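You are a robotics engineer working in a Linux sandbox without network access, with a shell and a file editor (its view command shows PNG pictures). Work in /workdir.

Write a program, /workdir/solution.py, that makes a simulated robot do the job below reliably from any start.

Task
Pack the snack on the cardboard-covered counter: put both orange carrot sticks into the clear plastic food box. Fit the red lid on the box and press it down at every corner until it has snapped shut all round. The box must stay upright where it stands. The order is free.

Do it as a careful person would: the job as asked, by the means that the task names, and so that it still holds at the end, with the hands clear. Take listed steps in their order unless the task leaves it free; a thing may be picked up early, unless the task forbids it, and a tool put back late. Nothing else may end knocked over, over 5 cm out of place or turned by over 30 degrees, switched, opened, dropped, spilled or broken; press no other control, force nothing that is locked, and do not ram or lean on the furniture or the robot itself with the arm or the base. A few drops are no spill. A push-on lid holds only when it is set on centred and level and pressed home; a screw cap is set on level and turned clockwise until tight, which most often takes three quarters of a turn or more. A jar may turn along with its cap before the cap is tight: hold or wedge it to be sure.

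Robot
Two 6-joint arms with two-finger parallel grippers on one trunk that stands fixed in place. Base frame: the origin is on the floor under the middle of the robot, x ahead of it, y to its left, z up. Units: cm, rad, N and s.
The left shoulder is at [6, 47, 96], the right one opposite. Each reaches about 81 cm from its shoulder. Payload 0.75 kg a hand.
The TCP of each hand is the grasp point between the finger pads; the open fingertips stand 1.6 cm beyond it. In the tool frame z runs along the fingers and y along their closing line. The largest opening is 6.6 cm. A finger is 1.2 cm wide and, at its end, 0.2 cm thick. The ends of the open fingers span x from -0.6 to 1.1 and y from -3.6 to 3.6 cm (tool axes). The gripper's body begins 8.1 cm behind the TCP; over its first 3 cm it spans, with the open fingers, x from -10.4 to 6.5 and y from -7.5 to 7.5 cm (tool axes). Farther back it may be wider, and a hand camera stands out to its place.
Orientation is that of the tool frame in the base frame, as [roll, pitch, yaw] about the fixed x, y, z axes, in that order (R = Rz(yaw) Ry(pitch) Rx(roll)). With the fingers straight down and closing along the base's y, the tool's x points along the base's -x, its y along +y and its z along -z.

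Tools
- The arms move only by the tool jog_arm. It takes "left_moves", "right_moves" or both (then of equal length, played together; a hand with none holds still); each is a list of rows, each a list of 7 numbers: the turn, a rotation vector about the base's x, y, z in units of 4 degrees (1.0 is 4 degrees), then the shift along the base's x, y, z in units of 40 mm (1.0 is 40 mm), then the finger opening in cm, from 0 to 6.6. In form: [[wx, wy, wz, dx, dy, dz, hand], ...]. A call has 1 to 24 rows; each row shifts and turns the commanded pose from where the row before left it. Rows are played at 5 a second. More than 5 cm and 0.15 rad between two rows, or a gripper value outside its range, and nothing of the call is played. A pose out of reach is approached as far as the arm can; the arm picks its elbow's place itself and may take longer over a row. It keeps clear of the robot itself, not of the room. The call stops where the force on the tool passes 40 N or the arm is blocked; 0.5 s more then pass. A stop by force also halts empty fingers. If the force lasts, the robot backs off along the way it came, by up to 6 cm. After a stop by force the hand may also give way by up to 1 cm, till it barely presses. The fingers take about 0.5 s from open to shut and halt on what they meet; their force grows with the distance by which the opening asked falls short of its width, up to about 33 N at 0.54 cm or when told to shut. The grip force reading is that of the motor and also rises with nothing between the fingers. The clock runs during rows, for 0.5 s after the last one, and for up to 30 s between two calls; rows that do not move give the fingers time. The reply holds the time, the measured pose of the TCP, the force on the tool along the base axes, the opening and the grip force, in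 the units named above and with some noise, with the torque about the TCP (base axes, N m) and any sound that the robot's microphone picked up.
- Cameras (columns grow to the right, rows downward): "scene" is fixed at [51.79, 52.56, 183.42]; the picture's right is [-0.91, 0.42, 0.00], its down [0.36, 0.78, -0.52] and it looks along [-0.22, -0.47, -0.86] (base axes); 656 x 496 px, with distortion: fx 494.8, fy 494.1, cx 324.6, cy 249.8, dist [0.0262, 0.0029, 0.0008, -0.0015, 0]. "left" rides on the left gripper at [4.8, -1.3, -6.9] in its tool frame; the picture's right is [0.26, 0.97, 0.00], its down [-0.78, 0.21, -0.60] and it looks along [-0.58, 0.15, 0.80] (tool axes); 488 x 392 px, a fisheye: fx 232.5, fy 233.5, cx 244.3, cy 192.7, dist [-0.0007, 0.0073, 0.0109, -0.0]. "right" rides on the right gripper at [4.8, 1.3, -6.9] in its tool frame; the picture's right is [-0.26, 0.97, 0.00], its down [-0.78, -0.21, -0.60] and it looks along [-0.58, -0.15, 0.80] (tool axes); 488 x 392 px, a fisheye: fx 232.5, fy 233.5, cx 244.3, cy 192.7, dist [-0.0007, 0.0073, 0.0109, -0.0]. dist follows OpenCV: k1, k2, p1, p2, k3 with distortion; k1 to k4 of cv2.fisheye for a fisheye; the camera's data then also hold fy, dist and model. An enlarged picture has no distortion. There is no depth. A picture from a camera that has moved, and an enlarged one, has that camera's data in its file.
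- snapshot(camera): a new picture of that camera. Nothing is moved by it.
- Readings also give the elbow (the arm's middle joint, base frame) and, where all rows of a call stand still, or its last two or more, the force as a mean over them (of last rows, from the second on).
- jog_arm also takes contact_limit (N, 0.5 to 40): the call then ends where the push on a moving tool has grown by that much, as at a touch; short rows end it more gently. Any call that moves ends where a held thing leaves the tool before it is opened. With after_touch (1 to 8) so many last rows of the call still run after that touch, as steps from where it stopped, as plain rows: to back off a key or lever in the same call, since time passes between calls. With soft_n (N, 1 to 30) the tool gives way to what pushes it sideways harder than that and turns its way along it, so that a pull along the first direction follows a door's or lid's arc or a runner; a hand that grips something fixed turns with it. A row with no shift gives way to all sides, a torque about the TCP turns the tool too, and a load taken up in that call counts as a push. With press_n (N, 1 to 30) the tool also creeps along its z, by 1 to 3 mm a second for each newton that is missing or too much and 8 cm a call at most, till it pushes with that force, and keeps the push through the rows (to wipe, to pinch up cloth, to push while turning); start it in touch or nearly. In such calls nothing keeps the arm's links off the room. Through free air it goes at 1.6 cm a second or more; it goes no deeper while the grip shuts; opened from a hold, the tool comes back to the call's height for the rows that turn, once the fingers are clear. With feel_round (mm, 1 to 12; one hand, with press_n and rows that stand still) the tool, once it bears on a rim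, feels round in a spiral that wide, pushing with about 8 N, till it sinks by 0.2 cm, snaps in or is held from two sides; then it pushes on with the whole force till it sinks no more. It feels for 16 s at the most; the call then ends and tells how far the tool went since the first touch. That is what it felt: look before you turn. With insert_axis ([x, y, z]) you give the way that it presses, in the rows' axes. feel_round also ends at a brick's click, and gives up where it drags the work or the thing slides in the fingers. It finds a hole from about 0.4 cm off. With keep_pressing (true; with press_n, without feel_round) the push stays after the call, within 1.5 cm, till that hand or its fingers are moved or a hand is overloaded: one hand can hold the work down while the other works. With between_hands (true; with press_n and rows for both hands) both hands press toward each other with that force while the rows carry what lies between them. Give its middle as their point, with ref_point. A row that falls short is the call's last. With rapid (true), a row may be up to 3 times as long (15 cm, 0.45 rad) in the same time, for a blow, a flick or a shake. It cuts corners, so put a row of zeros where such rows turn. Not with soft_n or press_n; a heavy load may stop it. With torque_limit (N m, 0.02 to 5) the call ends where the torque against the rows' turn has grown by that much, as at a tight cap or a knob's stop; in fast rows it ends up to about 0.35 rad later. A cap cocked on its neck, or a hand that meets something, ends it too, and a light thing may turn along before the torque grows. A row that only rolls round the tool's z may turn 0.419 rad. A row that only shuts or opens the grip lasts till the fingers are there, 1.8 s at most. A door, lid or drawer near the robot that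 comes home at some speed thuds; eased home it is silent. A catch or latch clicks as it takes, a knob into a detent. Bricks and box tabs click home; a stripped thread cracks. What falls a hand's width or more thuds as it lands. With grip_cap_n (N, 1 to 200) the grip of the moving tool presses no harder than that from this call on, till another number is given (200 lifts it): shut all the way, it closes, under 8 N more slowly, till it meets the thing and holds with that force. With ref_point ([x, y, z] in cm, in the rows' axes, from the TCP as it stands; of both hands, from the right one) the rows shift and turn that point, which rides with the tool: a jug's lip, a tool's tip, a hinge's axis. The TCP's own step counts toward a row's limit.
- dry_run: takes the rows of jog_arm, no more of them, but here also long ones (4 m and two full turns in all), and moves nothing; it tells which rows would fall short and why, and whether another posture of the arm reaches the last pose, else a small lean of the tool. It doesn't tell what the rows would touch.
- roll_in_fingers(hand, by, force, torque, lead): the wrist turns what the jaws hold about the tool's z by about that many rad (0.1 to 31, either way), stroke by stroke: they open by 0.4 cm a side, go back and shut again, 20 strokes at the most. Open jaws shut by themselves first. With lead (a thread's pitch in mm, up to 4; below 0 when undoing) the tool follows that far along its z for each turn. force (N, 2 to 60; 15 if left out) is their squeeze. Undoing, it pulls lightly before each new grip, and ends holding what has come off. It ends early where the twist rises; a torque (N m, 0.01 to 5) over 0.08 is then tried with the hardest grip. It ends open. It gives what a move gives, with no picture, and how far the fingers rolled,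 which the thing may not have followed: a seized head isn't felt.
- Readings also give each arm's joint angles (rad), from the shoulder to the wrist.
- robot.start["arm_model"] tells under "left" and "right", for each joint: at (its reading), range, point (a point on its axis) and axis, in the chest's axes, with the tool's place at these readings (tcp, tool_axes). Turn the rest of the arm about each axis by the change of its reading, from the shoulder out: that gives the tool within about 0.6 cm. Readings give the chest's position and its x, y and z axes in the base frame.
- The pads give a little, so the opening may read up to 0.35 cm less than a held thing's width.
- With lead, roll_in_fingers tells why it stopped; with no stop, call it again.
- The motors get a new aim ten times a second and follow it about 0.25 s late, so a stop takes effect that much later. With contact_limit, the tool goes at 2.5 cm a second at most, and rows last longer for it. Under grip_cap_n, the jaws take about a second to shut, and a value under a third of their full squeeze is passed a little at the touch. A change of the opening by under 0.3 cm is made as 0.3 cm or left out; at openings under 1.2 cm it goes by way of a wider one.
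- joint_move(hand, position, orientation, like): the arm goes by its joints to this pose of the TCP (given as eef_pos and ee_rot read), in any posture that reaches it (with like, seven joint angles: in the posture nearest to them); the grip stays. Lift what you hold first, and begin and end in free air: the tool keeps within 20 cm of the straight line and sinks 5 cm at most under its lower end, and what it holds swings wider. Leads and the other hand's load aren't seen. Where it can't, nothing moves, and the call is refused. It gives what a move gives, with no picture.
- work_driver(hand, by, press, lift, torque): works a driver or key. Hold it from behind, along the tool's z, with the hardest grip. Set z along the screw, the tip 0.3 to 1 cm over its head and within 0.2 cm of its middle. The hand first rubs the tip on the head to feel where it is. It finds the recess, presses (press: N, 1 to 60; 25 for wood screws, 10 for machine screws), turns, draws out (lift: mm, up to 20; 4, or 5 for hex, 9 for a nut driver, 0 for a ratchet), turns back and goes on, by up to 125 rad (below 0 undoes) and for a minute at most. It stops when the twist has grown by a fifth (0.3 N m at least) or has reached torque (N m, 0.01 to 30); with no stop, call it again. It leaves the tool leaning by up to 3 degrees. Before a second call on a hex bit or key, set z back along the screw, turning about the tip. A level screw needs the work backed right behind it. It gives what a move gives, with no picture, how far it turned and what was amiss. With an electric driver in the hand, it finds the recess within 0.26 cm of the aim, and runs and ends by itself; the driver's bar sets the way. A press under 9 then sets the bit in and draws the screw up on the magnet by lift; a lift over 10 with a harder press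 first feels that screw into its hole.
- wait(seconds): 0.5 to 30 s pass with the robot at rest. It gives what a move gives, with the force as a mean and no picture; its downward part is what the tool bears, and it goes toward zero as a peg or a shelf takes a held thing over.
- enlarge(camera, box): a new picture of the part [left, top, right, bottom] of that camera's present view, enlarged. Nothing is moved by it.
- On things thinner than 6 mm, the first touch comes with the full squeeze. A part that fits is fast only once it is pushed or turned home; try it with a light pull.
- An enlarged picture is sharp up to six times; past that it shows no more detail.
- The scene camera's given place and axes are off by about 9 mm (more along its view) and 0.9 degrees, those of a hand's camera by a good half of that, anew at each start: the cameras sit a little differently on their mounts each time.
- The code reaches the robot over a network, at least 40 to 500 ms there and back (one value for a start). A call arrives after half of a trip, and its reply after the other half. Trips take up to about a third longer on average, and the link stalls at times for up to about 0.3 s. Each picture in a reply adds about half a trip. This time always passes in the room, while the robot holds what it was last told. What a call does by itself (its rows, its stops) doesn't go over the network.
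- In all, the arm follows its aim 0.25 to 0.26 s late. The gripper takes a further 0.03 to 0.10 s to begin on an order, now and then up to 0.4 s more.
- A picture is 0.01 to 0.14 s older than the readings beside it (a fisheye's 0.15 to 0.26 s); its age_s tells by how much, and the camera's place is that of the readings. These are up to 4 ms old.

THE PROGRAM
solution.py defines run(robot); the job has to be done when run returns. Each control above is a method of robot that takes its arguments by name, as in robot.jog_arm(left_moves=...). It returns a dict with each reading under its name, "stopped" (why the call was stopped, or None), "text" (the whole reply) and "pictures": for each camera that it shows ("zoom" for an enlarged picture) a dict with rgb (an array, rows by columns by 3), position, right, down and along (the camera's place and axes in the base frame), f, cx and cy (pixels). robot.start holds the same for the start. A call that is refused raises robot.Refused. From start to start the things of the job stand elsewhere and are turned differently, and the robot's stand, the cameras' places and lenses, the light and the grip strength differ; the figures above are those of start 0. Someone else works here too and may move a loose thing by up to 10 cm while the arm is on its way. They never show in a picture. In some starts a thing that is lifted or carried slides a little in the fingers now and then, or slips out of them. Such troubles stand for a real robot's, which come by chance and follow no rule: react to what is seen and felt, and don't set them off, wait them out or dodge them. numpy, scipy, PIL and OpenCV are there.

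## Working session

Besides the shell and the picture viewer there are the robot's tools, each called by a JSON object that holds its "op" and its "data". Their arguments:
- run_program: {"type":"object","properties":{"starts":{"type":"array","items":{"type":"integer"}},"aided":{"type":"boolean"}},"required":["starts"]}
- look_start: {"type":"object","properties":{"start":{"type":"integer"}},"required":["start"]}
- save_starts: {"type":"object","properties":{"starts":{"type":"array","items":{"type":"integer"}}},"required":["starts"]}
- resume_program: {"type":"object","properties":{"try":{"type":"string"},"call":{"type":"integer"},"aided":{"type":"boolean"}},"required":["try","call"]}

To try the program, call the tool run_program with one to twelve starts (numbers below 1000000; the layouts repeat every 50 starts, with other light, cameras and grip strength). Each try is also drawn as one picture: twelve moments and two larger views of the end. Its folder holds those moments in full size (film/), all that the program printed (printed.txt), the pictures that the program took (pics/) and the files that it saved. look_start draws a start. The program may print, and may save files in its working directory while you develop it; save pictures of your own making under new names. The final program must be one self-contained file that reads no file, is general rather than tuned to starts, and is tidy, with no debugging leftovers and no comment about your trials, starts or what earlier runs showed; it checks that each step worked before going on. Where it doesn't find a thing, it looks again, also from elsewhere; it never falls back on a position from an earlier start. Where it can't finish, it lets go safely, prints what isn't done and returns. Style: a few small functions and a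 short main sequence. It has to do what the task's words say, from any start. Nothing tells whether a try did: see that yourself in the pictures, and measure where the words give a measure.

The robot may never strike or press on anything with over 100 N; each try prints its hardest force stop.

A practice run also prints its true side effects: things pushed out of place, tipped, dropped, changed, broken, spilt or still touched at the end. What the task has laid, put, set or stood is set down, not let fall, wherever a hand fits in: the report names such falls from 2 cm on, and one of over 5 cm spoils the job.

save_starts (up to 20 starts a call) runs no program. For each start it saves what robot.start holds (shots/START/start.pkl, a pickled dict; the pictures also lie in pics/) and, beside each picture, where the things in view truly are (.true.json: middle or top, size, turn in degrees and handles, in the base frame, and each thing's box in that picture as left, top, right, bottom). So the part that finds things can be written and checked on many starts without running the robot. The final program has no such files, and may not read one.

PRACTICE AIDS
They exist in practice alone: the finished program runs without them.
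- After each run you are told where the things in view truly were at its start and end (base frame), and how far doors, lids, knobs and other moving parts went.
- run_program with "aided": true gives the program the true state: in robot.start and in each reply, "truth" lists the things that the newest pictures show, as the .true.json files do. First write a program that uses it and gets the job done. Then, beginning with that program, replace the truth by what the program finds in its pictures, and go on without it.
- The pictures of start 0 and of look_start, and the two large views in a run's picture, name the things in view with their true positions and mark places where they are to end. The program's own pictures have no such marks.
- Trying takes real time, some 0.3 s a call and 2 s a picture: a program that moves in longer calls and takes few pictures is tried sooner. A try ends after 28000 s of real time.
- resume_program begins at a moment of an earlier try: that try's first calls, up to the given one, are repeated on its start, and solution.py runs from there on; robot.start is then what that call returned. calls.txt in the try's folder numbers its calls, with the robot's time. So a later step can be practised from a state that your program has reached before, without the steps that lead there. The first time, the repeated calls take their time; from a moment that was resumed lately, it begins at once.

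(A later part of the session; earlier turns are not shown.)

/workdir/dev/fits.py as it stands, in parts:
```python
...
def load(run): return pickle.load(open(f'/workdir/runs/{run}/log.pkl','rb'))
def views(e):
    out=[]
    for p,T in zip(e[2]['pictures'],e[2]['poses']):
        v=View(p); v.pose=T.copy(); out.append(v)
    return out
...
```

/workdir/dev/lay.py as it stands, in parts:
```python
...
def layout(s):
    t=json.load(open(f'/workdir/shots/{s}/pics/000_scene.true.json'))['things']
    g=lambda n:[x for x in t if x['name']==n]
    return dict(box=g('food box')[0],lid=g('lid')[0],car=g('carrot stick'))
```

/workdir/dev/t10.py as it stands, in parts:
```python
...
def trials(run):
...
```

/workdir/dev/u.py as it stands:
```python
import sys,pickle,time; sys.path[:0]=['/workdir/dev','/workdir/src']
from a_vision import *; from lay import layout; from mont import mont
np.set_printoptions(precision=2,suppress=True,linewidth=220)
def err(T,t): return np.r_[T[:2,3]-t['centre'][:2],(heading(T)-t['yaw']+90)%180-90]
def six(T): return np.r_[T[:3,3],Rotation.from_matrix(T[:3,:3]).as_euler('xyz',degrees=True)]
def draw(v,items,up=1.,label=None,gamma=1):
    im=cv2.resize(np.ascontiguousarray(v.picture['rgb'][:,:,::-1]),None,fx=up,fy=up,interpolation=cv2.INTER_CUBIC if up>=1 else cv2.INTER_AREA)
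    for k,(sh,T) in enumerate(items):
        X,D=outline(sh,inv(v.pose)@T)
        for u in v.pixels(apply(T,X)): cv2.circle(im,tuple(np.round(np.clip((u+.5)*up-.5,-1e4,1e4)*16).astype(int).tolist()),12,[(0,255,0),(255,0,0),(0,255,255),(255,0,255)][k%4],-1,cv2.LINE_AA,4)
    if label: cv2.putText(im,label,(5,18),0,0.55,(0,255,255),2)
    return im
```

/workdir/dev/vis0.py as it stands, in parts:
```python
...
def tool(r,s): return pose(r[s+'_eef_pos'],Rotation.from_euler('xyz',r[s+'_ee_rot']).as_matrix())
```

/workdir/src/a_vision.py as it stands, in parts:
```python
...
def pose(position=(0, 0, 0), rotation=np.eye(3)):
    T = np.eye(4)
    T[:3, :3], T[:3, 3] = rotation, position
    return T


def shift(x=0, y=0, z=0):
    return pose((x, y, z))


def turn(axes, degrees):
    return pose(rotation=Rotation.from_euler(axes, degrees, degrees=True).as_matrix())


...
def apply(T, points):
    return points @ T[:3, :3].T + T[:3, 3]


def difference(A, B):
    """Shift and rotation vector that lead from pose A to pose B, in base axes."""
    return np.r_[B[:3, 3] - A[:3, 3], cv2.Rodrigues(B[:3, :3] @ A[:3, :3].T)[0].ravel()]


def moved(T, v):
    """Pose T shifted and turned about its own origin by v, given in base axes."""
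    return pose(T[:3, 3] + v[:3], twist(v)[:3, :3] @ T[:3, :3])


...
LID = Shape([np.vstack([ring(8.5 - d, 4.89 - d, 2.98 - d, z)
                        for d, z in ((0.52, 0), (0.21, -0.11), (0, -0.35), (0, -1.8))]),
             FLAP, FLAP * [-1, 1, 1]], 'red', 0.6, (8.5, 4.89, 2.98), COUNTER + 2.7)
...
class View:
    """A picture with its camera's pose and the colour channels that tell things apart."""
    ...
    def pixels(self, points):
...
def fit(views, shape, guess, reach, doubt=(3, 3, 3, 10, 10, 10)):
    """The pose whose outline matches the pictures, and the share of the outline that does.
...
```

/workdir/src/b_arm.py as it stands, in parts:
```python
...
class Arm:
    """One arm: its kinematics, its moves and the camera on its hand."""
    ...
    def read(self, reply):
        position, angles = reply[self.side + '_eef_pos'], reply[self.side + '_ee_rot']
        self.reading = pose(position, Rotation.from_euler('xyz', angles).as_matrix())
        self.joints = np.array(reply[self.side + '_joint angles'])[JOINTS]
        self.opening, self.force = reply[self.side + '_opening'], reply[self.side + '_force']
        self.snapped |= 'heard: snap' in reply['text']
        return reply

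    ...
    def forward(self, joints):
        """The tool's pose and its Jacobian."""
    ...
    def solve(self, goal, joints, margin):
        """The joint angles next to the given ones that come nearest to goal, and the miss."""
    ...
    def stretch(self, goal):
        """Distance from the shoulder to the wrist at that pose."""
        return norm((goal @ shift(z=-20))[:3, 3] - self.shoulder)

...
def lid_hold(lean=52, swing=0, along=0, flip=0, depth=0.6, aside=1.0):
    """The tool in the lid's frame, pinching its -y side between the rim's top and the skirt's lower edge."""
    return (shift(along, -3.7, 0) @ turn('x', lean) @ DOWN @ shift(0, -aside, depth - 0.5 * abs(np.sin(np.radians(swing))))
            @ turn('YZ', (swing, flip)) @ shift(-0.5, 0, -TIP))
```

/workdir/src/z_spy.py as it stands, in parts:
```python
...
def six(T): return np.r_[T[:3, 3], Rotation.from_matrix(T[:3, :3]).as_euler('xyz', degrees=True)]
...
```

```bash
cd /workdir && cat > dev/t11.py <<'E'
from fits import *
import glob
for run in ['013_start10']+[f'014_start{s}' for s in (0,1,2,3,4,5,6,7,8,9,11,12)]:
    C=[e for e in load(run) if e[0]=='call' and 'right_opening' in e[3]]
    holds=[];cur=[]
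    for e in C:
        g=e[2]['right_moves'][-1][6] if 'right_moves' in e[2] else None
        if g==0 or (g is None and cur): cur.append(e)
        elif cur: holds.append(cur); cur=[]
    tot=0
    for k,h in enumerate(holds):
        o=[e[3]['right_opening'] for e in h]; tl=[([(t['tilt'],round(t['centre'][2]-93.3,1)) for t in e[3]['truth'] if t['name']=='lid']+[None])[0] for e in h]
        if 1.85<o[0]<2.0:
            if max(o)-min(o)>.035 or any(t and abs(t[0]-tl[1][0])>2 for t in tl[1:]): print(run,k,'t=%.0f held so far %.0f'%(h[0][3]['t'],tot),[(round(e[3]['t']-h[0][3]['t'],1),a,e[3]['right_finger_force'],t) for e,a,t in zip(h,o,tl)])
        if o[0]>1: tot+=h[-1][3]['t']-h[0][3]['t']
E
python3 dev/t11.py
```

```text
013_start10 1 t=66 held so far 16 [(0.0, 1.94, 21.9, (4, 0.2)), (1.6, 1.94, 21.5, (3, 4.2)), (2.8, 1.94, 22.7, (3, 4.3)), (7.4, 1.94, 21.7, (4, 4.2)), (11.1, 1.94, 22.0, (4, 4.0)), (12.4, 1.94, 21.8, (4, 4.0)), (14.7, 1.94, 22.0, (1, 0.3)), (15.9, 1.94, 21.7, (0, 0.1))]
014_start0 0 t=24 held so far 0 [(0.0, 1.92, 33.3, (3, 0.2)), (1.5, 1.92, 33.3, (3, 3.9)), (2.6, 1.92, 33.2, (3, 4.0)), (6.9, 1.92, 32.7, (4, 4.1)), (10.6, 1.92, 32.9, (4, 3.9)), (11.7, 1.92, 32.9, (4, 3.9)), (14.2, 1.92, 33.3, (2, 0.1)), (15.4, 1.92, 33.0, (8, 0.4))]
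014_start1 0 t=47 held so far 0 [(0.0, 1.96, 30.4, (4, 0.2)), (1.5, 1.93, 29.9, (5, 3.7)), (2.7, 1.93, 29.8, (6, 3.8)), (7.0, 1.93, 30.0, (6, 3.7)), (10.7, 1.93, 29.8, (6, 3.5)), (11.9, 1.93, 29.8, (6, 3.5)), (14.2, 1.93, 29.8, (1, 0.5)), (15.3, 1.93, 29.8, (1, 0.2))]
014_start2 0 t=20 held so far 0 [(0.0, 1.94, 32.8, (2, 0.1)), (1.4, 1.93, 32.5, (3, 3.6)), (2.5, 1.93, 33.2, (3, 3.8)), (6.6, 1.93, 32.7, (4, 3.9)), (10.2, 1.93, 33.1, (4, 3.8)), (11.3, 1.93, 32.7, (4, 3.7)), (13.5, 1.9, 33.3, (2, 0.1)), (14.5, 1.91, 33.1, (2, 0.1))]
014_start2 1 t=73 held so far 14 [(0.0, 1.95, 33.1, (6, 0.3)), (1.4, 1.95, 33.3, (5, 3.8)), (2.5, 1.95, 33.4, (5, 3.9)), (6.7, 1.91, 33.3, (7, 3.9)), (10.3, 1.91, 33.0, (7, 3.7)), (11.4, 1.91, 33.5, (7, 3.7)), (13.5, 1.91, 33.1, (2, 0.1)), (14.5, 1.91, 33.6, (2, 0.1))]
014_start2 3 t=148 held so far 43 [(0.0, 1.93, 32.8, (0, 0.1)), (1.5, 1.93, 33.0, (1, 4.2)), (2.6, 1.9, 32.9, (4, 4.0)), (6.9, 1.9, 33.1, (4, 4.1)), (10.5, 1.9, 33.0, (5, 3.7)), (11.6, 1.9, 32.5, (5, 3.7)), (13.7, 1.9, 33.5, (1, 0.1)), (14.7, 1.89, 33.2, (1, 0.1))]
014_start2 6 t=241 held so far 72 [(0.0, 1.95, 32.6, (1, 0.1)), (1.4, 1.64, 33.1, (25, 1.7)), (2.5, 1.64, 33.5, (25, 1.8)), (6.6, 1.64, 32.8, (25, 1.7)), (10.3, 1.64, 32.6, (25, 1.6)), (11.3, 1.64, 33.2, (25, 1.6)), (13.8, 0.0, 25.7, (0, 0.0))]
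014_start2 8 t=310 held so far 101 [(0.0, 1.94, 33.2, (1, 0.1)), (1.4, 1.93, 32.7, (1, 4.0)), (2.5, 1.93, 32.5, (1, 4.1)), (6.6, 1.93, 33.5, (1, 4.1)), (10.2, 1.93, 33.1, (1, 4.0)), (11.3, 1.93, 32.3, (1, 4.0)), (13.2, 1.91, 33.0, (4, 0.2)), (14.2, 1.91, 32.6, (4, 0.2))]
014_start3 0 t=23 held so far 0 [(0.0, 1.93, 24.1, (2, 0.2)), (1.5, 1.93, 23.8, (3, 4.4)), (2.6, 1.93, 24.1, (3, 4.4)), (7.6, 1.93, 23.7, (46, 5.4)), (11.3, 1.93, 23.8, (48, 5.4)), (12.4, 1.93, 23.9, (48, 5.4)), (18.2, 1.93, 24.3, (4, 0.3)), (19.3, 1.93, 23.8, (0, 0.0))]
014_start4 2 t=146 held so far 35 [(0.0, 1.92, 25.4, (4, 0.2)), (1.8, 1.92, 25.0, (5, 4.4)), (3.2, 1.92, 24.7, (5, 4.5)), (8.2, 1.92, 25.2, (4, 4.2)), (12.1, 1.92, 24.9, (5, 4.1)), (13.5, 1.92, 25.6, (5, 4.1)), (16.2, 1.92, 24.9, (1, 0.3)), (17.5, 1.92, 24.9, (1, 0.1))]
014_start4 8 t=406 held so far 122 [(0.0, 1.92, 25.2, (5, 0.3)), (1.8, 1.92, 25.2, (6, 4.5)), (3.1, 1.92, 25.0, (6, 4.6)), (8.2, 1.92, 25.3, (6, 4.5)), (12.0, 1.92, 24.7, (6, 4.3)), (13.4, 1.92, 24.7, (6, 4.3)), (16.0, 1.92, 24.5, (0, 0.3)), (17.5, 1.92, 25.6, (1, 0.1))]
014_start5 4 t=203 held so far 68 [(0.0, 1.98, 32.7, (0, 0.0)), (1.7, 1.92, 33.3, (2, 3.4)), (3.1, 1.92, 33.1, (2, 3.5)), (8.0, 1.92, 33.2, (2, 3.5)), (11.9, 1.92, 32.8, (2, 3.3)), (13.2, 1.92, 33.3, (2, 3.3)), (15.9, 1.92, 32.9, (2, 0.1)), (17.2, 1.92, 32.7, (2, 0.1))]
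014_start6 1 t=59 held so far 15 [(0.0, 1.95, 20.6, (1, 0.1)), (1.5, 1.95, 20.5, (2, 4.1)), (2.7, 1.95, 20.7, (2, 4.1)), (7.1, 1.95, 21.2, (2, 4.2)), (10.7, 1.95, 20.9, (2, 4.2)), (11.9, 1.95, 21.5, (2, 4.2)), (14.2, 1.93, 20.4, (7, 0.3)), (15.3, 1.93, 21.0, (11, 0.5))]
014_start6 3 t=144 held so far 46 [(0.0, 1.93, 20.8, (4, 0.2)), (1.6, 1.93, 20.8, (4, 4.1)), (2.7, 1.93, 20.5, (4, 4.2)), (7.1, 1.93, 20.7, (4, 4.0)), (10.8, 1.93, 20.8, (4, 3.9)), (11.9, 1.93, 20.7, (4, 3.9)), (14.3, 1.93, 20.3, (2, 0.1)), (15.4, 1.95, 21.1, (9, 0.4))]
014_start6 4 t=188 held so far 61 [(0.0, 1.97, 21.1, (3, 0.1)), (1.5, 1.95, 20.9, (0, 3.1)), (2.7, 1.95, 20.8, (0, 3.1)), (7.0, 1.95, 21.2, (0, 3.2)), (10.7, 1.95, 21.3, (0, 3.2)), (11.9, 1.95, 20.1, (0, 3.2)), (14.0, 1.95, 21.2, (1, 0.1)), (15.1, 1.96, 20.3, (3, 0.1))]
014_start6 6 t=266 held so far 92 [(0.0, 1.93, 21.3, (3, 0.2)), (1.5, 1.93, 21.2, (3, 3.9)), (2.6, 1.93, 21.4, (3, 4.0)), (7.2, 1.93, 21.1, (3, 3.9)), (10.9, 1.93, 20.7, (3, 3.8)), (12.0, 1.93, 20.8, (3, 3.8)), (14.4, 1.25, 20.2, (36, 1.7)), (15.6, 1.13, 20.9, (44, 2.2))]
014_start6 7 t=301 held so far 108 [(0.0, 1.93, 21.0, (0, 0.0)), (1.5, 1.93, 21.2, (0, 4.1)), (2.7, 1.93, 20.8, (0, 4.2)), (7.1, 1.93, 21.0, (0, 4.1)), (10.8, 1.93, 21.0, (0, 3.9)), (12.0, 1.93, 21.5, (0, 3.9)), (14.3, 1.93, 21.1, (2, 0.1)), (15.4, 1.93, 20.7, (3, 0.2))]
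014_start7 0 t=30 held so far 0 [(0.0, 1.93, 32.9, (2, 0.1)), (1.7, 1.93, 32.8, (3, 3.7)), (3.1, 1.93, 33.5, (3, 3.8)), (8.0, 1.93, 32.4, (3, 3.9)), (12.0, 1.92, 33.0, (3, 3.8)), (13.4, 1.92, 33.6, (3, 3.8)), (16.3, 1.92, 33.2, (2, 0.3)), (17.6, 1.92, 32.9, (0, 0.1))]
014_start8 3 t=174 held so far 54 [(0.0, 1.9, 33.1, (3, 0.2)), (1.8, 1.9, 33.0, (3, 4.0)), (3.3, 1.9, 33.3, (3, 4.2)), (8.6, 1.25, 33.3, (43, 2.1)), (12.6, 1.25, 33.3, (43, 2.1)), (14.1, 1.25, 33.0, (43, 2.1)), (18.6, 1.41, 33.1, (14, 0.6)), (20.0, 1.52, 33.1, (7, 0.3))]
014_start8 5 t=300 held so far 94 [(0.0, 1.94, 32.0, (3, 0.2)), (1.8, 1.94, 32.9, (4, 3.8)), (3.3, 1.94, 32.7, (4, 3.9)), (8.4, 1.94, 33.4, (4, 3.8)), (12.4, 1.94, 33.0, (4, 3.7)), (13.9, 1.94, 32.7, (4, 3.7)), (16.9, 1.94, 33.8, (1, 0.8)), (18.3, 1.94, 33.0, (1, 0.4))]
014_start9 0 t=28 held so far 0 [(0.0, 1.94, 33.0, (3, 0.2)), (1.7, 1.94, 32.7, (4, 3.6)), (3.0, 1.94, 32.1, (4, 3.7)), (7.8, 1.92, 33.1, (8, 3.4)), (11.7, 1.92, 33.1, (8, 3.3)), (13.1, 1.92, 32.3, (8, 3.2)), (16.0, 1.92, 32.9, (3, 0.8)), (17.4, 1.92, 32.8, (3, 0.6))]
014_start9 8 t=389 held so far 137 [(0.0, 1.92, 32.8, (1, 0.1)), (1.7, 1.92, 33.2, (1, 3.7)), (3.0, 1.92, 33.2, (1, 3.7)), (6.5, 0.0, 25.6, (0, 0.0))]
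014_start11 3 t=114 held so far 28 [(0.0, 1.95, 33.7, (1, 0.1)), (1.4, 1.62, 33.0, (26, 1.3)), (2.5, 1.6, 32.6, (26, 1.4)), (6.5, 1.6, 32.6, (26, 1.6)), (10.1, 1.6, 33.0, (26, 1.5)), (11.2, 1.6, 32.9, (26, 1.4)), (13.6, 0.0, 26.3, (0, 0.0))]
014_start11 8 t=320 held so far 84 [(0.0, 1.93, 33.3, (4, 0.2)), (1.4, 1.91, 33.4, (3, 3.6)), (2.5, 1.91, 32.9, (3, 3.7)), (6.5, 1.89, 32.8, (6, 4.0)), (10.1, 1.89, 33.1, (6, 3.9)), (11.2, 1.89, 33.0, (6, 3.9)), (13.1, 1.89, 33.0, (1, 0.1)), (14.0, 1.89, 32.6, (1, 0.1))]
014_start12 2 t=90 held so far 0 [(0.0, 1.97, 32.9, (1, 0.1)), (1.7, 1.92, 32.7, (3, 4.1)), (3.0, 1.92, 33.4, (3, 4.2)), (7.8, 1.92, 33.2, (3, 3.9)), (11.7, 1.92, 33.0, (3, 3.7)), (13.1, 1.92, 32.5, (3, 3.7)), (15.9, 1.92, 32.6, (3, 0.7)), (17.2, 1.92, 33.0, (3, 0.3))]
```

```bash
cd /workdir && cat > dev/t12.py <<'E'
from t10 import *
ims=[]
for s,o2 in ((2,1.64),(11,1.62),(8,1.25)):
    for d,far,near,held,calls,F in trials(f'014_start{s}'):
        if d['o'][1]==o2 or d['o'][2]==o2:
            mount=inv(F[0][3][0])@views(F[0])[0].pose; hold=lid_hold(**d['P'])
            ims.append(draw(views(near[-1])[0],[],1.2,f'{s} pre'))
            for e in held:
                v=views(e)[0]; tool=v.pose@inv(mount)
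                c=[fit([v],LID,tool@inv(hold)@shift(0,-4.3,-.9)@turn('xy',(a,b))@shift(0,4.3,.9),2,(.5,.5,.5,10,10,10)) for a in (-40,-20,0) for b in (-20,0,20)]
                T,q=max(c,key=lambda x:x[1]); print(s,d['P'],six(hold@inv(tool)@T),q)
                ims.append(draw(v,[(LID,T)],1.2,f'{s} q{q:.2f}'))
cv2.imwrite('v/a.png',np.vstack([np.hstack(ims[k:k+3]) for k in range(0,9,3)]))
E
python3 dev/t12.py
```

```text
2 {'lean': 48.0, 'swing': 0.0, 'along': 3.0, 'flip': 180, 'depth': 0.6, 'aside': 0.7} [  0.15   0.99  -2.14 -25.88  -1.66  -3.1 ] 0.8288288288288288
2 {'lean': 48.0, 'swing': 0.0, 'along': 3.0, 'flip': 180, 'depth': 0.6, 'aside': 0.7} [  0.16   1.    -2.17 -25.99  -1.72  -2.97] 0.8198198198198198
11 {'lean': 48.0, 'swing': 15.0, 'along': 0.0, 'flip': 180, 'depth': 0.75, 'aside': 0.7} [ -0.32   1.18  -2.45 -27.24   1.34  -1.08] 0.6363636363636364
11 {'lean': 48.0, 'swing': 15.0, 'along': 0.0, 'flip': 180, 'depth': 0.75, 'aside': 0.7} [ -0.32   1.18  -2.47 -27.41   1.28  -1.16] 0.6289592760180995
8 {'lean': 56.0, 'swing': 0.0, 'along': 0.0, 'flip': 180, 'depth': 0.6, 'aside': 0.7} [-0.16  0.3   0.17 -3.43 -0.37 -0.93] 0.7241379310344828
8 {'lean': 56.0, 'swing': 0.0, 'along': 0.0, 'flip': 180, 'depth': 0.6, 'aside': 0.7} [ -2.33   0.4   -3.05 -46.3   -1.69  -4.44] 0.5398230088495575
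```

View /workdir/v/a.png

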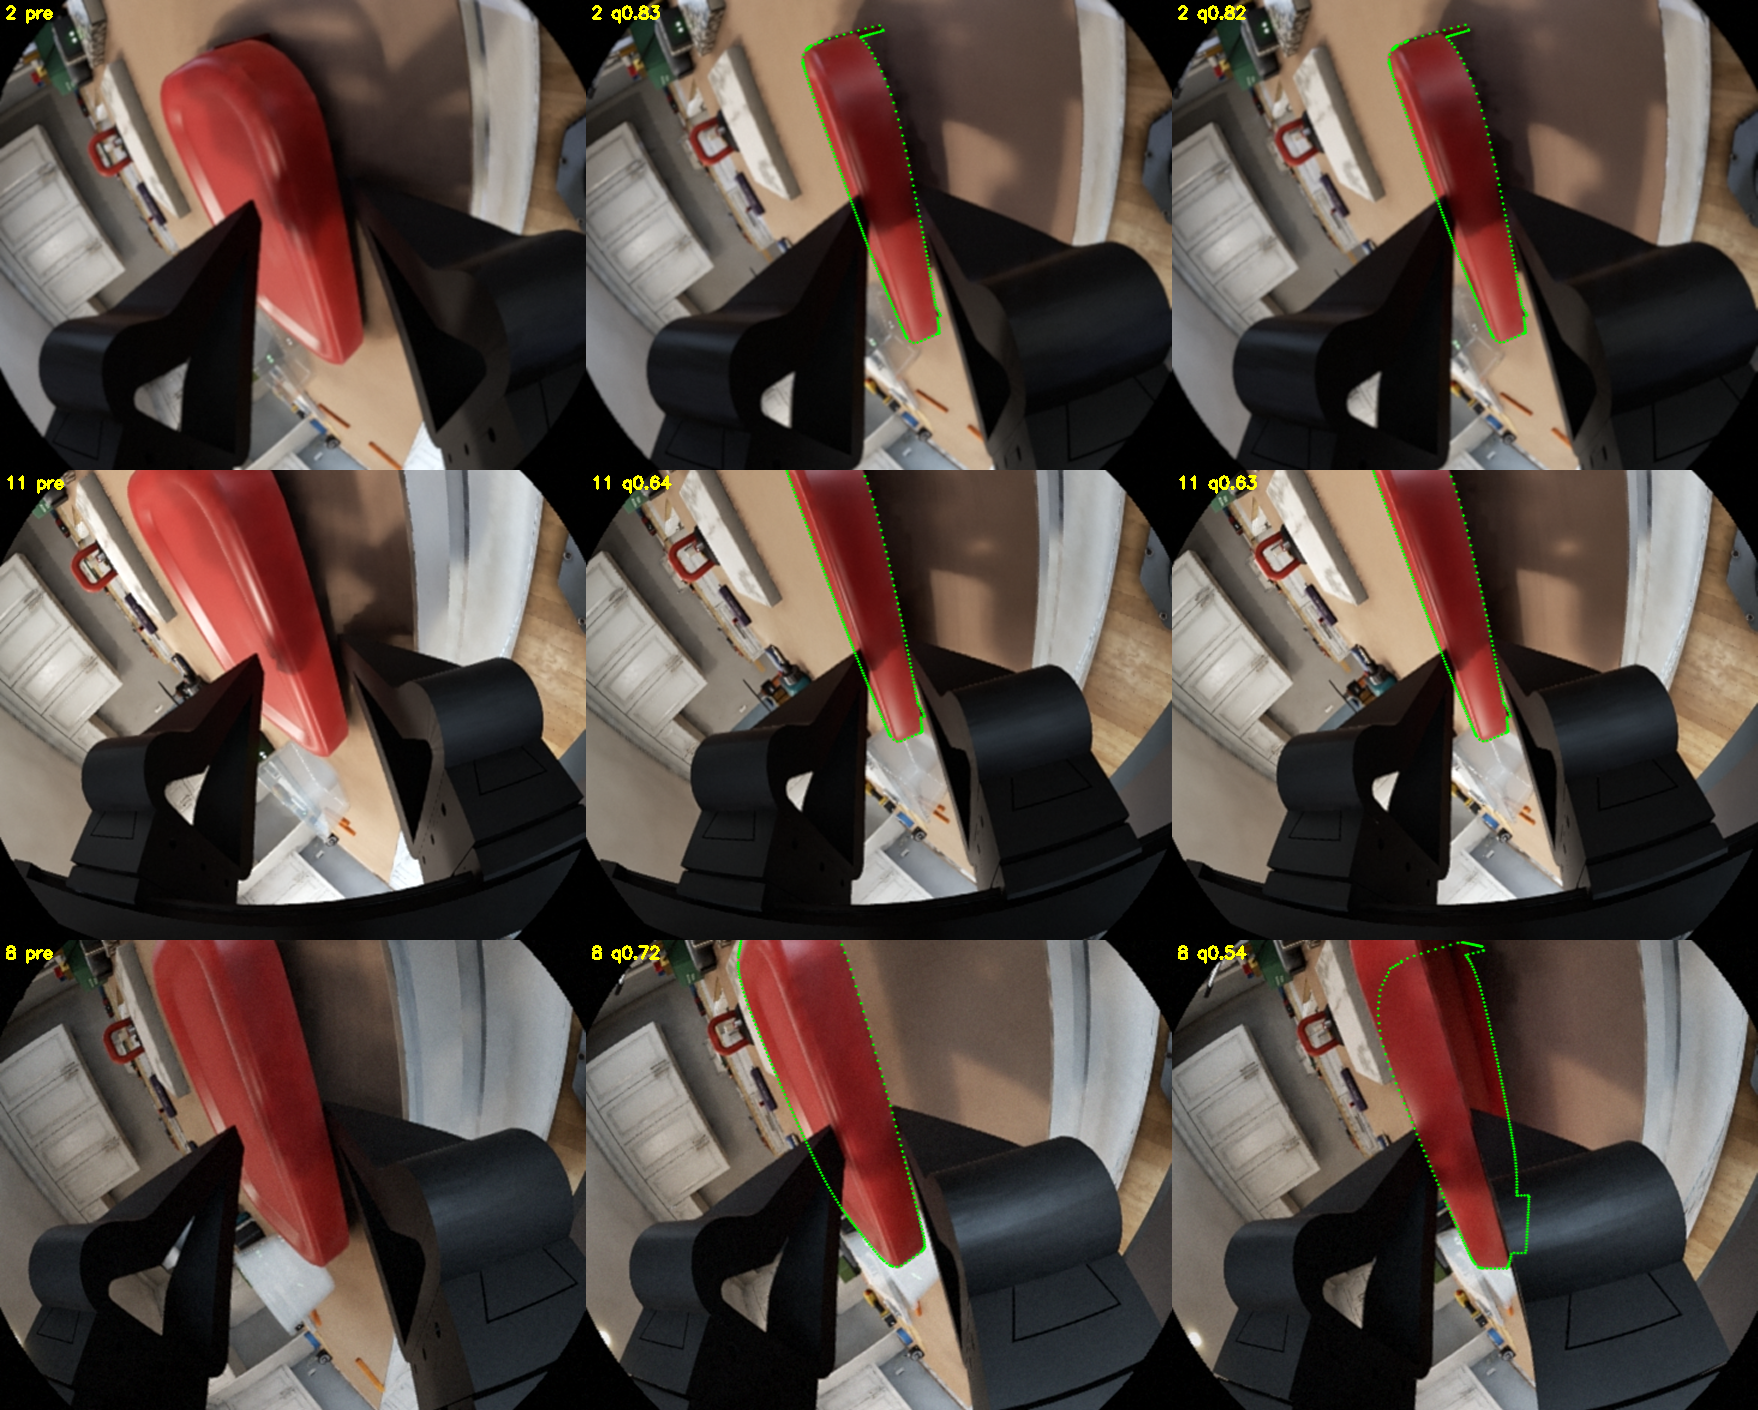

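```bash
cd /workdir && cat > dev/t13.py <<'E'
from t10 import *
class R: pass
Arm.calibrate=lambda s,p:None
for run in ['013_start10']+[f'014_start{s}' for s in (1,2,4,5,6,7,8,9,11,12)]:
    C=[e for e in load(run) if e[0]=='call' and 'right_opening' in e[3]]
    r=R(); r.start=C[0][3]; A=Arm(r,'right'); cmd=A.reading.copy(); qc,_=A.solve(cmd,A.joints,0); q0=qc.copy(); rows=[]; sg=np.zeros(6); last=A.joints.copy(); creep=[]
    for e in C[1:]:
        if e[3]['stopped']: break
        for row in e[2].get('right_moves',[]):
            cmd=moved(cmd,np.r_[np.array(row[3:6])*4,np.radians(row[:3])*4]); qp=qc; qc,m=A.solve(cmd,qc,-.3)
            sg=np.where(abs(qc-qp)>2e-4,np.sign(qc-qp),sg)
        before=A.reading; A.read(e[3])
        if e[1]=='wait': creep.append(difference(before,A.reading)[:3])
        qr,_=A.solve(A.reading,A.joints,-.3)
        if 'right_moves' in e[2]: rows.append(np.r_[qc-qr,sg,qr-last,e[3]['right_force'][2]])
        last=qr
    M=np.array(rows); out=[]
    for j in range(6):
        ok=(np.sign(M[:,12+j])==M[:,6+j])&(abs(M[:,12+j])>.003)&(abs(M[:,18])<15)
        a=M[ok&(M[:,6+j]>0),j]*1e3; b=M[ok&(M[:,6+j]<0),j]*1e3
        out.append('%5.1f/%5.1f(%.1f)'%((np.median(a)-np.median(b))/2,(np.median(a)+np.median(b))/2,(a.std()+b.std())/2))
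    print(run.ljust(12),len(M),' '.join(out),'creep',np.abs(creep).mean(0))
E
python3 dev/t13.py
```

```text
013_start10  40   1.2/ 15.6(8.4)  14.7/ 40.9(11.8)   6.9/  5.7(3.3)   6.3/-60.1(24.0)   5.1/ 12.6(19.7)  13.5/ 87.4(25.9) creep [0.02 0.02 0.04]
014_start1   7   5.0/ 37.5(9.0)   9.0/ 62.6(12.3)  11.4/ 13.7(7.2) -13.6/-142.6(15.4)  27.0/ 58.6(25.2) -12.6/179.6(13.9) creep [0.03 0.02 0.02]
014_start2   18   0.4/  1.5(5.7)  22.2/ 21.9(5.1)   5.1/ -4.8(6.1)   4.8/-24.0(4.3)   1.3/  7.1(5.9)   7.8/ 39.2(3.3) creep [0.04 0.03 0.07]
014_start4   21   2.7/ -2.2(4.2)  17.3/  2.7(4.5)  10.3/-10.0(5.0)   2.0/ -3.7(2.1)   3.9/  5.7(2.5)   5.7/ 10.6(5.9) creep [0.04 0.04 0.06]
014_start5   156   2.0/ 13.8(6.5)  16.6/ 25.1(8.5)   6.1/  3.7(5.5)   4.8/-49.6(43.4)   6.0/  5.6(16.1)   2.9/ 70.7(42.8) creep [0.03 0.03 0.06]
014_start6   24   2.9/ -1.2(6.4)  11.7/  3.2(5.5)   8.7/ -9.1(3.3)   1.5/ -5.5(5.1)   4.0/  7.1(4.8)   2.5/  9.6(5.3) creep [0.03 0.03 0.05]
014_start7   37   2.3/  7.2(3.7)  19.2/ 28.4(7.0)   5.8/ -6.5(7.8)   2.4/-41.3(8.5)   2.4/ 10.8(6.3)   3.1/ 55.1(12.9) creep [0.04 0.03 0.06]
014_start8   56   3.7/ -2.4(2.9)  16.7/  0.3(10.3)   7.6/ -6.8(9.2)   5.1/ -6.5(6.3)   3.8/  1.9(9.2)   5.2/ 10.3(7.3) creep [0.03 0.04 0.06]
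014_start9   132   2.1/ 10.4(11.2)  16.0/ 33.6(14.1)   7.6/ -0.4(7.6)   6.3/-59.5(64.8)   0.1/ 19.3(30.3)   2.5/ 90.3(68.3) creep [0.04 0.04 0.07]
014_start11  52   1.9/  2.8(5.5)  14.1/  3.1(3.3)   9.2/ -7.9(3.3)   1.1/ -4.2(11.1)   3.5/ 13.9(7.6)   1.6/  9.8(11.0) creep [0.03 0.03 0.08]
014_start12  140   3.8/ -1.0(4.3)  14.7/  1.4(5.8)   6.5/-12.6(5.3)   2.8/ -3.4(5.3)   4.9/  3.2(6.9)   2.9/  5.9(5.4) creep [0.02 0.03 0.05]
```

```bash
cd /workdir && cat > dev/t14.py <<'E'
from t10 import *
class R: pass
Arm.calibrate=lambda s,p:None
for run in sys.argv[1:]:
    C=[e for e in load(run) if e[0]=='call' and 'right_opening' in e[3]]
    r=R(); r.start=C[0][3]; A=Arm(r,'right'); cmd=A.reading.copy(); t=0
    for e in C[1:12]:
        for row in e[2].get('right_moves',[]): cmd=moved(cmd,np.r_[np.array(row[3:6])*4,np.radians(row[:3])*4])
        A.read(e[3]); d=difference(A.reading,cmd)
        print(e[1],len(e[2].get('right_moves',[])),'dt %.1f'%(e[3]['t']-t),d[:3],np.degrees(d[3:]),A.joints,A.reading[:3,3],'fk',difference(A.forward(A.joints)[0],A.reading)[:3]); t=e[3]['t']
    print(C[2][3]['text'][:1200].split('truth')[0])
E
python3 dev/t14.py 014_start1
```

```text
jog_arm 0 dt 3.7 [ 0.04  0.03 -0.11] [0. 0. 0.] [1.06 0.48 0.51 0.   2.16 1.05] [ 27.69  -8.62 116.27] fk [-0.02  0.01  0.01]
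jog_arm 24 dt 5.9 [ 0.15  0.25 -0.62] [ 0.82 -1.69 -0.8 ] [ 0.88 -1.11  2.69 -0.51  0.63 -0.67] [ 24.37 -33.98 103.73] fk [ 0.    0.02 -0.04]
wait 0 dt 1.1 [ 0.18  0.29 -0.59] [ 0.6  -1.77 -0.63] [ 0.87 -1.11  2.7  -0.51  0.63 -0.68] [ 24.34 -34.02 103.7 ] fk [-0.    0.02 -0.03]
jog_arm 5 dt 2.4 [ 0.06  0.26 -1.05] [-0.41 -1.08 -0.93] [ 0.89 -0.52  2.8  -1.93  0.34  0.89] [ 28.99 -28.69  94.68] fk [ 0.01 -0.05 -0.05]
jog_arm 2 dt 1.5 [ 0.11  0.35 -0.46] [ 0.64 -1.96 -0.8 ] [ 0.9  -0.54  2.81 -1.89  0.35  0.85] [ 28.87 -28.81  95.28] fk [-0.01 -0.   -0.03]
jog_arm 2 dt 1.2 [ 0.18  0.3  -1.05] [-0.27 -0.89 -0.92] [ 0.9  -0.52  2.81 -1.92  0.35  0.9 ] [ 28.83 -28.75  94.65] fk [ 0.   -0.01 -0.07]
jog_arm 2 dt 1.1 [ 0.42  0.62 -0.08] [ 1.36 -1.97 -0.8 ] [ 0.9  -0.54  2.81 -1.88  0.35  0.85] [ 28.86 -28.81  95.29] fk [-0.01 -0.01 -0.03]
jog_arm 2 dt 1.3 [ 0.36  0.56 -0.65] [ 0.27 -1.34 -0.71] [ 0.89 -0.52  2.81 -1.92  0.35  0.89] [ 28.95 -28.68  94.65] fk [ 0.01  0.02 -0.05]
wait 0 dt 1.2 [ 0.35  0.55 -0.66] [ 0.24 -1.41 -0.67] [ 0.89 -0.52  2.81 -1.92  0.35  0.89] [ 28.96 -28.67  94.66] fk [ 0.02  0.04 -0.02]
jog_arm 4 dt 2.0 [ 0.5   0.51 -0.5 ] [ 0.52 -1.87 -1.18] [ 0.83 -0.41  2.78 -2.21  0.35  1.15] [ 30.78 -28.28  94.01] fk [ 0.02  0.01 -0.01]
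wait 0 dt 1.1 [ 0.45  0.5  -0.49] [ 0.48 -1.77 -1.03] [ 0.83 -0.41  2.77 -2.21  0.35  1.15] [ 30.83 -28.27  94.  ] fk [ 0.01 -0.02 -0.04]
t: 9.6
left_eef_pos: [19.61, 47.25, 114.56]
left_ee_rot: [-3.124, 0.27, 3.138]
left_force: [5.2, -1.4, 7.6]
left_torque: [0.08, 0.26, 0.05]
left_opening: 6.61
left_finger_force: 0.1
left_joint angles: [-0.073, -0.845, 0.0, 1.951, 0.038, 1.768, -0.066]
left_elbow: [-12.4, 45.7, 120.4]
right_eef_pos: [24.37, -33.98, 103.73]
right_ee_rot: [-2.143, 0.242, -1.193]
right_force: [2.9, 6.0, 6.8]
right_torque: [-0.25, 0.13, -0.18]
right_opening: 6.61
right_finger_force: 0.1
right_joint angles: [0.876, -1.11, 0.0, 2.695, -0.513, 0.632, -0.672]
right_elbow: [-9.5, -65.59, 114.71]
right joints allow a turn about the tool's z of: [3.665, -2.443]
chest position: [-0.02, 0.02, 96.03]
chest axes: [[1.0, 0.0, 0.0], [0.0, 1.0, 0.0], [0.0, 0.0, 1.0]]
```

```bash
cd /workdir && cat dev/lay.py | head -20; cat > dev/t15.py <<'E'
from t10 import *
from scipy.optimize import differential_evolution
Arm.calibrate=lambda s,p:None
class R: pass
r=R(); r.start=pickle.load(open('/workdir/shots/0/start.pkl','rb')); A=Arm(r,'left')
print(A.limits)
for el in (0,.3,.5,.6,.7,.8):
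    q=A.joints.copy(); q[2]=el; print(el,'%.1f'%A.stretch(A.forward(q)[0]),end='; ')
print()
for s in range(40):
    l=layout(s); b=l['food box'][0] if isinstance(l,dict) else None
    if s==0: print(l)
    break
E
python3 dev/t15.py | cut -c1-1500
```

```text
import json,pickle,numpy as np
def layout(s):
    t=json.load(open(f'/workdir/shots/{s}/pics/000_scene.true.json'))['things']
    g=lambda n:[x for x in t if x['name']==n]
    return dict(box=g('food box')[0],lid=g('lid')[0],car=g('carrot stick'))
[[-3.05  3.05]
 [-1.82  1.22]
 [ 0.5   3.11]
 [-3.05  3.05]
 [-1.83  2.2 ]
 [-3.05  3.05]]
0 60.3; 0.3 60.5; 0.5 59.9; 0.6 59.4; 0.7 58.7; 0.8 57.9; Traceback (most recent call last):
  File "/workdir/dev/t15.py", line 11, in <module>
    l=layout(s); b=l['food box'][0] if isinstance(l,dict) else None
                   ~^^^^^^^^^^^^
KeyError: 'food box'
```

```bash
cd /workdir && python3 - <<'E'
import pickle,cv2,numpy as np
for s in (10,4,20,22):
    P=pickle.load(open(f'runs/011_start{s}/pics.pkl','rb'))
    print(s,type(P),len(P))
    it=P.items() if isinstance(P,dict) else enumerate(P)
    for k,p in it:
        print('  ',k,type(p),list(p.keys())[:14] if isinstance(p,dict) else [type(x) for x in p])
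    break
E
sed -n 1,80p dev/e8.py | cut -c1-200
```

```text
10 <class 'list'> 14
   0 <class 'tuple'> [<class 'str'>, <class 'str'>, <class 'dict'>, <class 'dict'>]
   1 <class 'tuple'> [<class 'str'>, <class 'str'>, <class 'dict'>, <class 'dict'>]
   2 <class 'tuple'> [<class 'str'>, <class 'str'>, <class 'dict'>, <class 'dict'>]
   3 <class 'tuple'> [<class 'str'>, <class 'str'>, <class 'dict'>, <class 'dict'>]
   4 <class 'tuple'> [<class 'str'>, <class 'str'>, <class 'dict'>, <class 'dict'>]
   5 <class 'tuple'> [<class 'str'>, <class 'str'>, <class 'dict'>, <class 'dict'>]
   6 <class 'tuple'> [<class 'str'>, <class 'str'>, <class 'dict'>, <class 'dict'>]
   7 <class 'tuple'> [<class 'str'>, <class 'str'>, <class 'dict'>, <class 'dict'>]
   8 <class 'tuple'> [<class 'str'>, <class 'str'>, <class 'dict'>, <class 'dict'>]
   9 <class 'tuple'> [<class 'str'>, <class 'str'>, <class 'dict'>, <class 'dict'>]
   10 <class 'tuple'> [<class 'str'>, <class 'str'>, <class 'dict'>, <class 'dict'>]
   11 <class 'tuple'> [<class 'str'>, <class 'str'>, <class 'dict'>, <class 'dict'>]
   12 <class 'tuple'> [<class 'str'>, <class 'str'>, <class 'dict'>, <class 'dict'>]
   13 <class 'tuple'> [<class 'str'>, <class 'str'>, <class 'dict'>, <class 'dict'>]
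def main(robot):
    A=Arm(robot,'right'); L=Arm(robot,'left')
    lid=thing(robot.start,'lid')[0]; box=thing(robot.start,'food box')[0]; bc=np.array(box['centre'])
    al,be,off,cap,tests={-88:(52,0,0,200,[(0.25,0,0),(0,0.25,0),(-0.25,0,2),(0.5,0,0),(0,0.5,0)]),151:(52,0,0,8,[(0,-0.35,0),(-0.4,0,0),(0,0,-3.5),(0.35,0.35,0),(0,0.8,0)]),-123:(54,17,4.5,200,[(0,0,0
    if int(box['yaw'])==-88:
        p=robot.start['pictures']['scene']; c=np.array([42,22,112.]); v=c-p['position']; v/=np.linalg.norm(v)
        x=np.cross(v,UP); x/=np.linalg.norm(x); z=np.cross(v,x)
        for X in (x,v):
            R=np.c_[X,np.cross(z,X),z]
            if L.K.path(L.q,c,R) is None: R=R@rz(180)
            L.go(c,R,grip=3); keep(zoom(robot,c-7*z,17),'gripper')
    L.go(*watch_pose(bc+2*UP,95,42,31),grip=6.6)
    rad=np.degrees(np.arctan2(bc[1]+47,bc[0]-6))
    az=rad+(box['yaw']+90-rad+90)%180-90
    sg=1 if az<rad else -1
    g,G=grasp(al,sg*be,-sg*off,0)
    c=np.array([*lid['centre'][:2],94.2]); Y=rz(lid['yaw']+90)
    A.go(c+Y@g-(Y@G)[:,2]*14+2*UP,Y@G,grip=6.6)
    keep(robot.snapshot(camera='right'),'far')
    keep(robot.snapshot(camera='left'),'box'); keep(handzoom(L,bc),'box'); keep(zoom(robot,bc),'box')
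    for k,(dx,dy,dw) in enumerate(tests):
        print('=== test',dx,dy,dw)
        if k:
            t=thing(A.r,'lid')[0]; c=np.array(t['centre'])+[0,0,0.85]; Y=rz(az+(t['yaw']+90-az+90)%180-90)
        p,R=c+Y@g,Y@G; zz=R[:,2]
        A.go(p-zz*2.5,R,grip=3.2)
        if not k: keep(robot.snapshot(camera='right'),'near')
        A.send(A.cp+zz*2.5,A.cR,step=0.8); A.fix(p,R)
        print('at',A.err(p,R),A.f,tr(A.r,'lid'))
        r=A.by(grip=0,still=5,grip_cap_n=cap); print('shut',A.opening,r['right_finger_force'],tr(r,'lid'))
        r=A.by([0,0,5 if k else 11],step=1.5); print('up',A.opening,tr(r,'lid'))
        if A.opening<1: break
        Y2=rz(az); c2=np.array([*bc[:2],102.5]); g2,G2=grasp(al-8,sg*be,-sg*off,0)
        A.send(c2+Y2@g2,Y2@G2,step=2.5); print('over',A.opening,tr(A.r,'lid'),A.q)
        if A.opening<1: break
        for h in (101.8,101.3,101.2,98.9):
            t=thing(A.r,'lid')[0]; lc=np.array(t['centre']); b=thing(A.r,'food box')[0]
            dyaw=(b['yaw']+dw-t['yaw']+90)%180-90
            rise=lc[2]-(A.p+A.R@G2.T@(np.array([-4.2,-sg*off,-0.85])-g2))[2]+0.15
            tilt=t['tilt']*np.sign(rise) if h>101.25 else 0
            Q=rz(dyaw if h>100 else 0)@Y2@ry(tilt)@Y2.T
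            goal=np.array([*b['centre'][:2],h-0.85])+Y2@[dx,dy,0]
            p,R=goal+Q@(A.p-lc),Q@A.R
            A.fix(p,R,step=0.7); print(h,'rise %.2f'%rise,A.f,A.opening,tr(A.r,'lid'),tr(A.r,'food box'))
            if h==101.2 and k<2: keep(handzoom(L,bc+3*UP),'hover'); keep(zoom(robot,bc+3*UP),'hover')
            if h==101.2 and k<1: keep(robot.snapshot(camera='right'),'hover')
        A.by(grip=3.2,still=3); print('open',tr(A.r,'lid'),tr(A.r,'food box'))
        A.by(-A.R[:,2]*4,step=1); print('back',tr(A.r,'lid'),tr(A.r,'food box'))
        if k in (0,len(tests)-1): keep(handzoom(L,bc+UP),'on')
```

```bash
cd /workdir && cat > dev/t16.py <<'E'
from u import *
P=pickle.load(open('runs/011_start10/pics.pkl','rb')); ims=[]
for tag,name,p,r in P[:2]:
    v=View(p); T=pose(r['left_eef_pos'],Rotation.from_euler('xyz',r['left_ee_rot']).as_matrix())
    im=(255*(p['rgb'][:,:,::-1]/255.)**.5).astype(np.uint8); up=900/im.shape[1]; im=cv2.resize(im,None,fx=up,fy=up,interpolation=cv2.INTER_CUBIC)
    a=np.argmin(np.abs(T[:3,:2].T@v.pose[:3,2]))
    for z in range(-14,4):
        for x in range(-11,12):
            q=np.zeros(3); q[a]=x; q[2]=z+.57
            u=v.pixels(apply(T,q[None]))[0]*up; cv2.circle(im,tuple(u.astype(int).tolist()),3 if x==0 or z==1 else 1,(0,255,0),-1)
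    print('axis',a,r['left_opening']); ims.append(im)
cv2.imwrite('v/a.png',np.hstack(ims))
E
python3 dev/t16.py
```

```text
axis 0 2.99
axis 1 2.99
```

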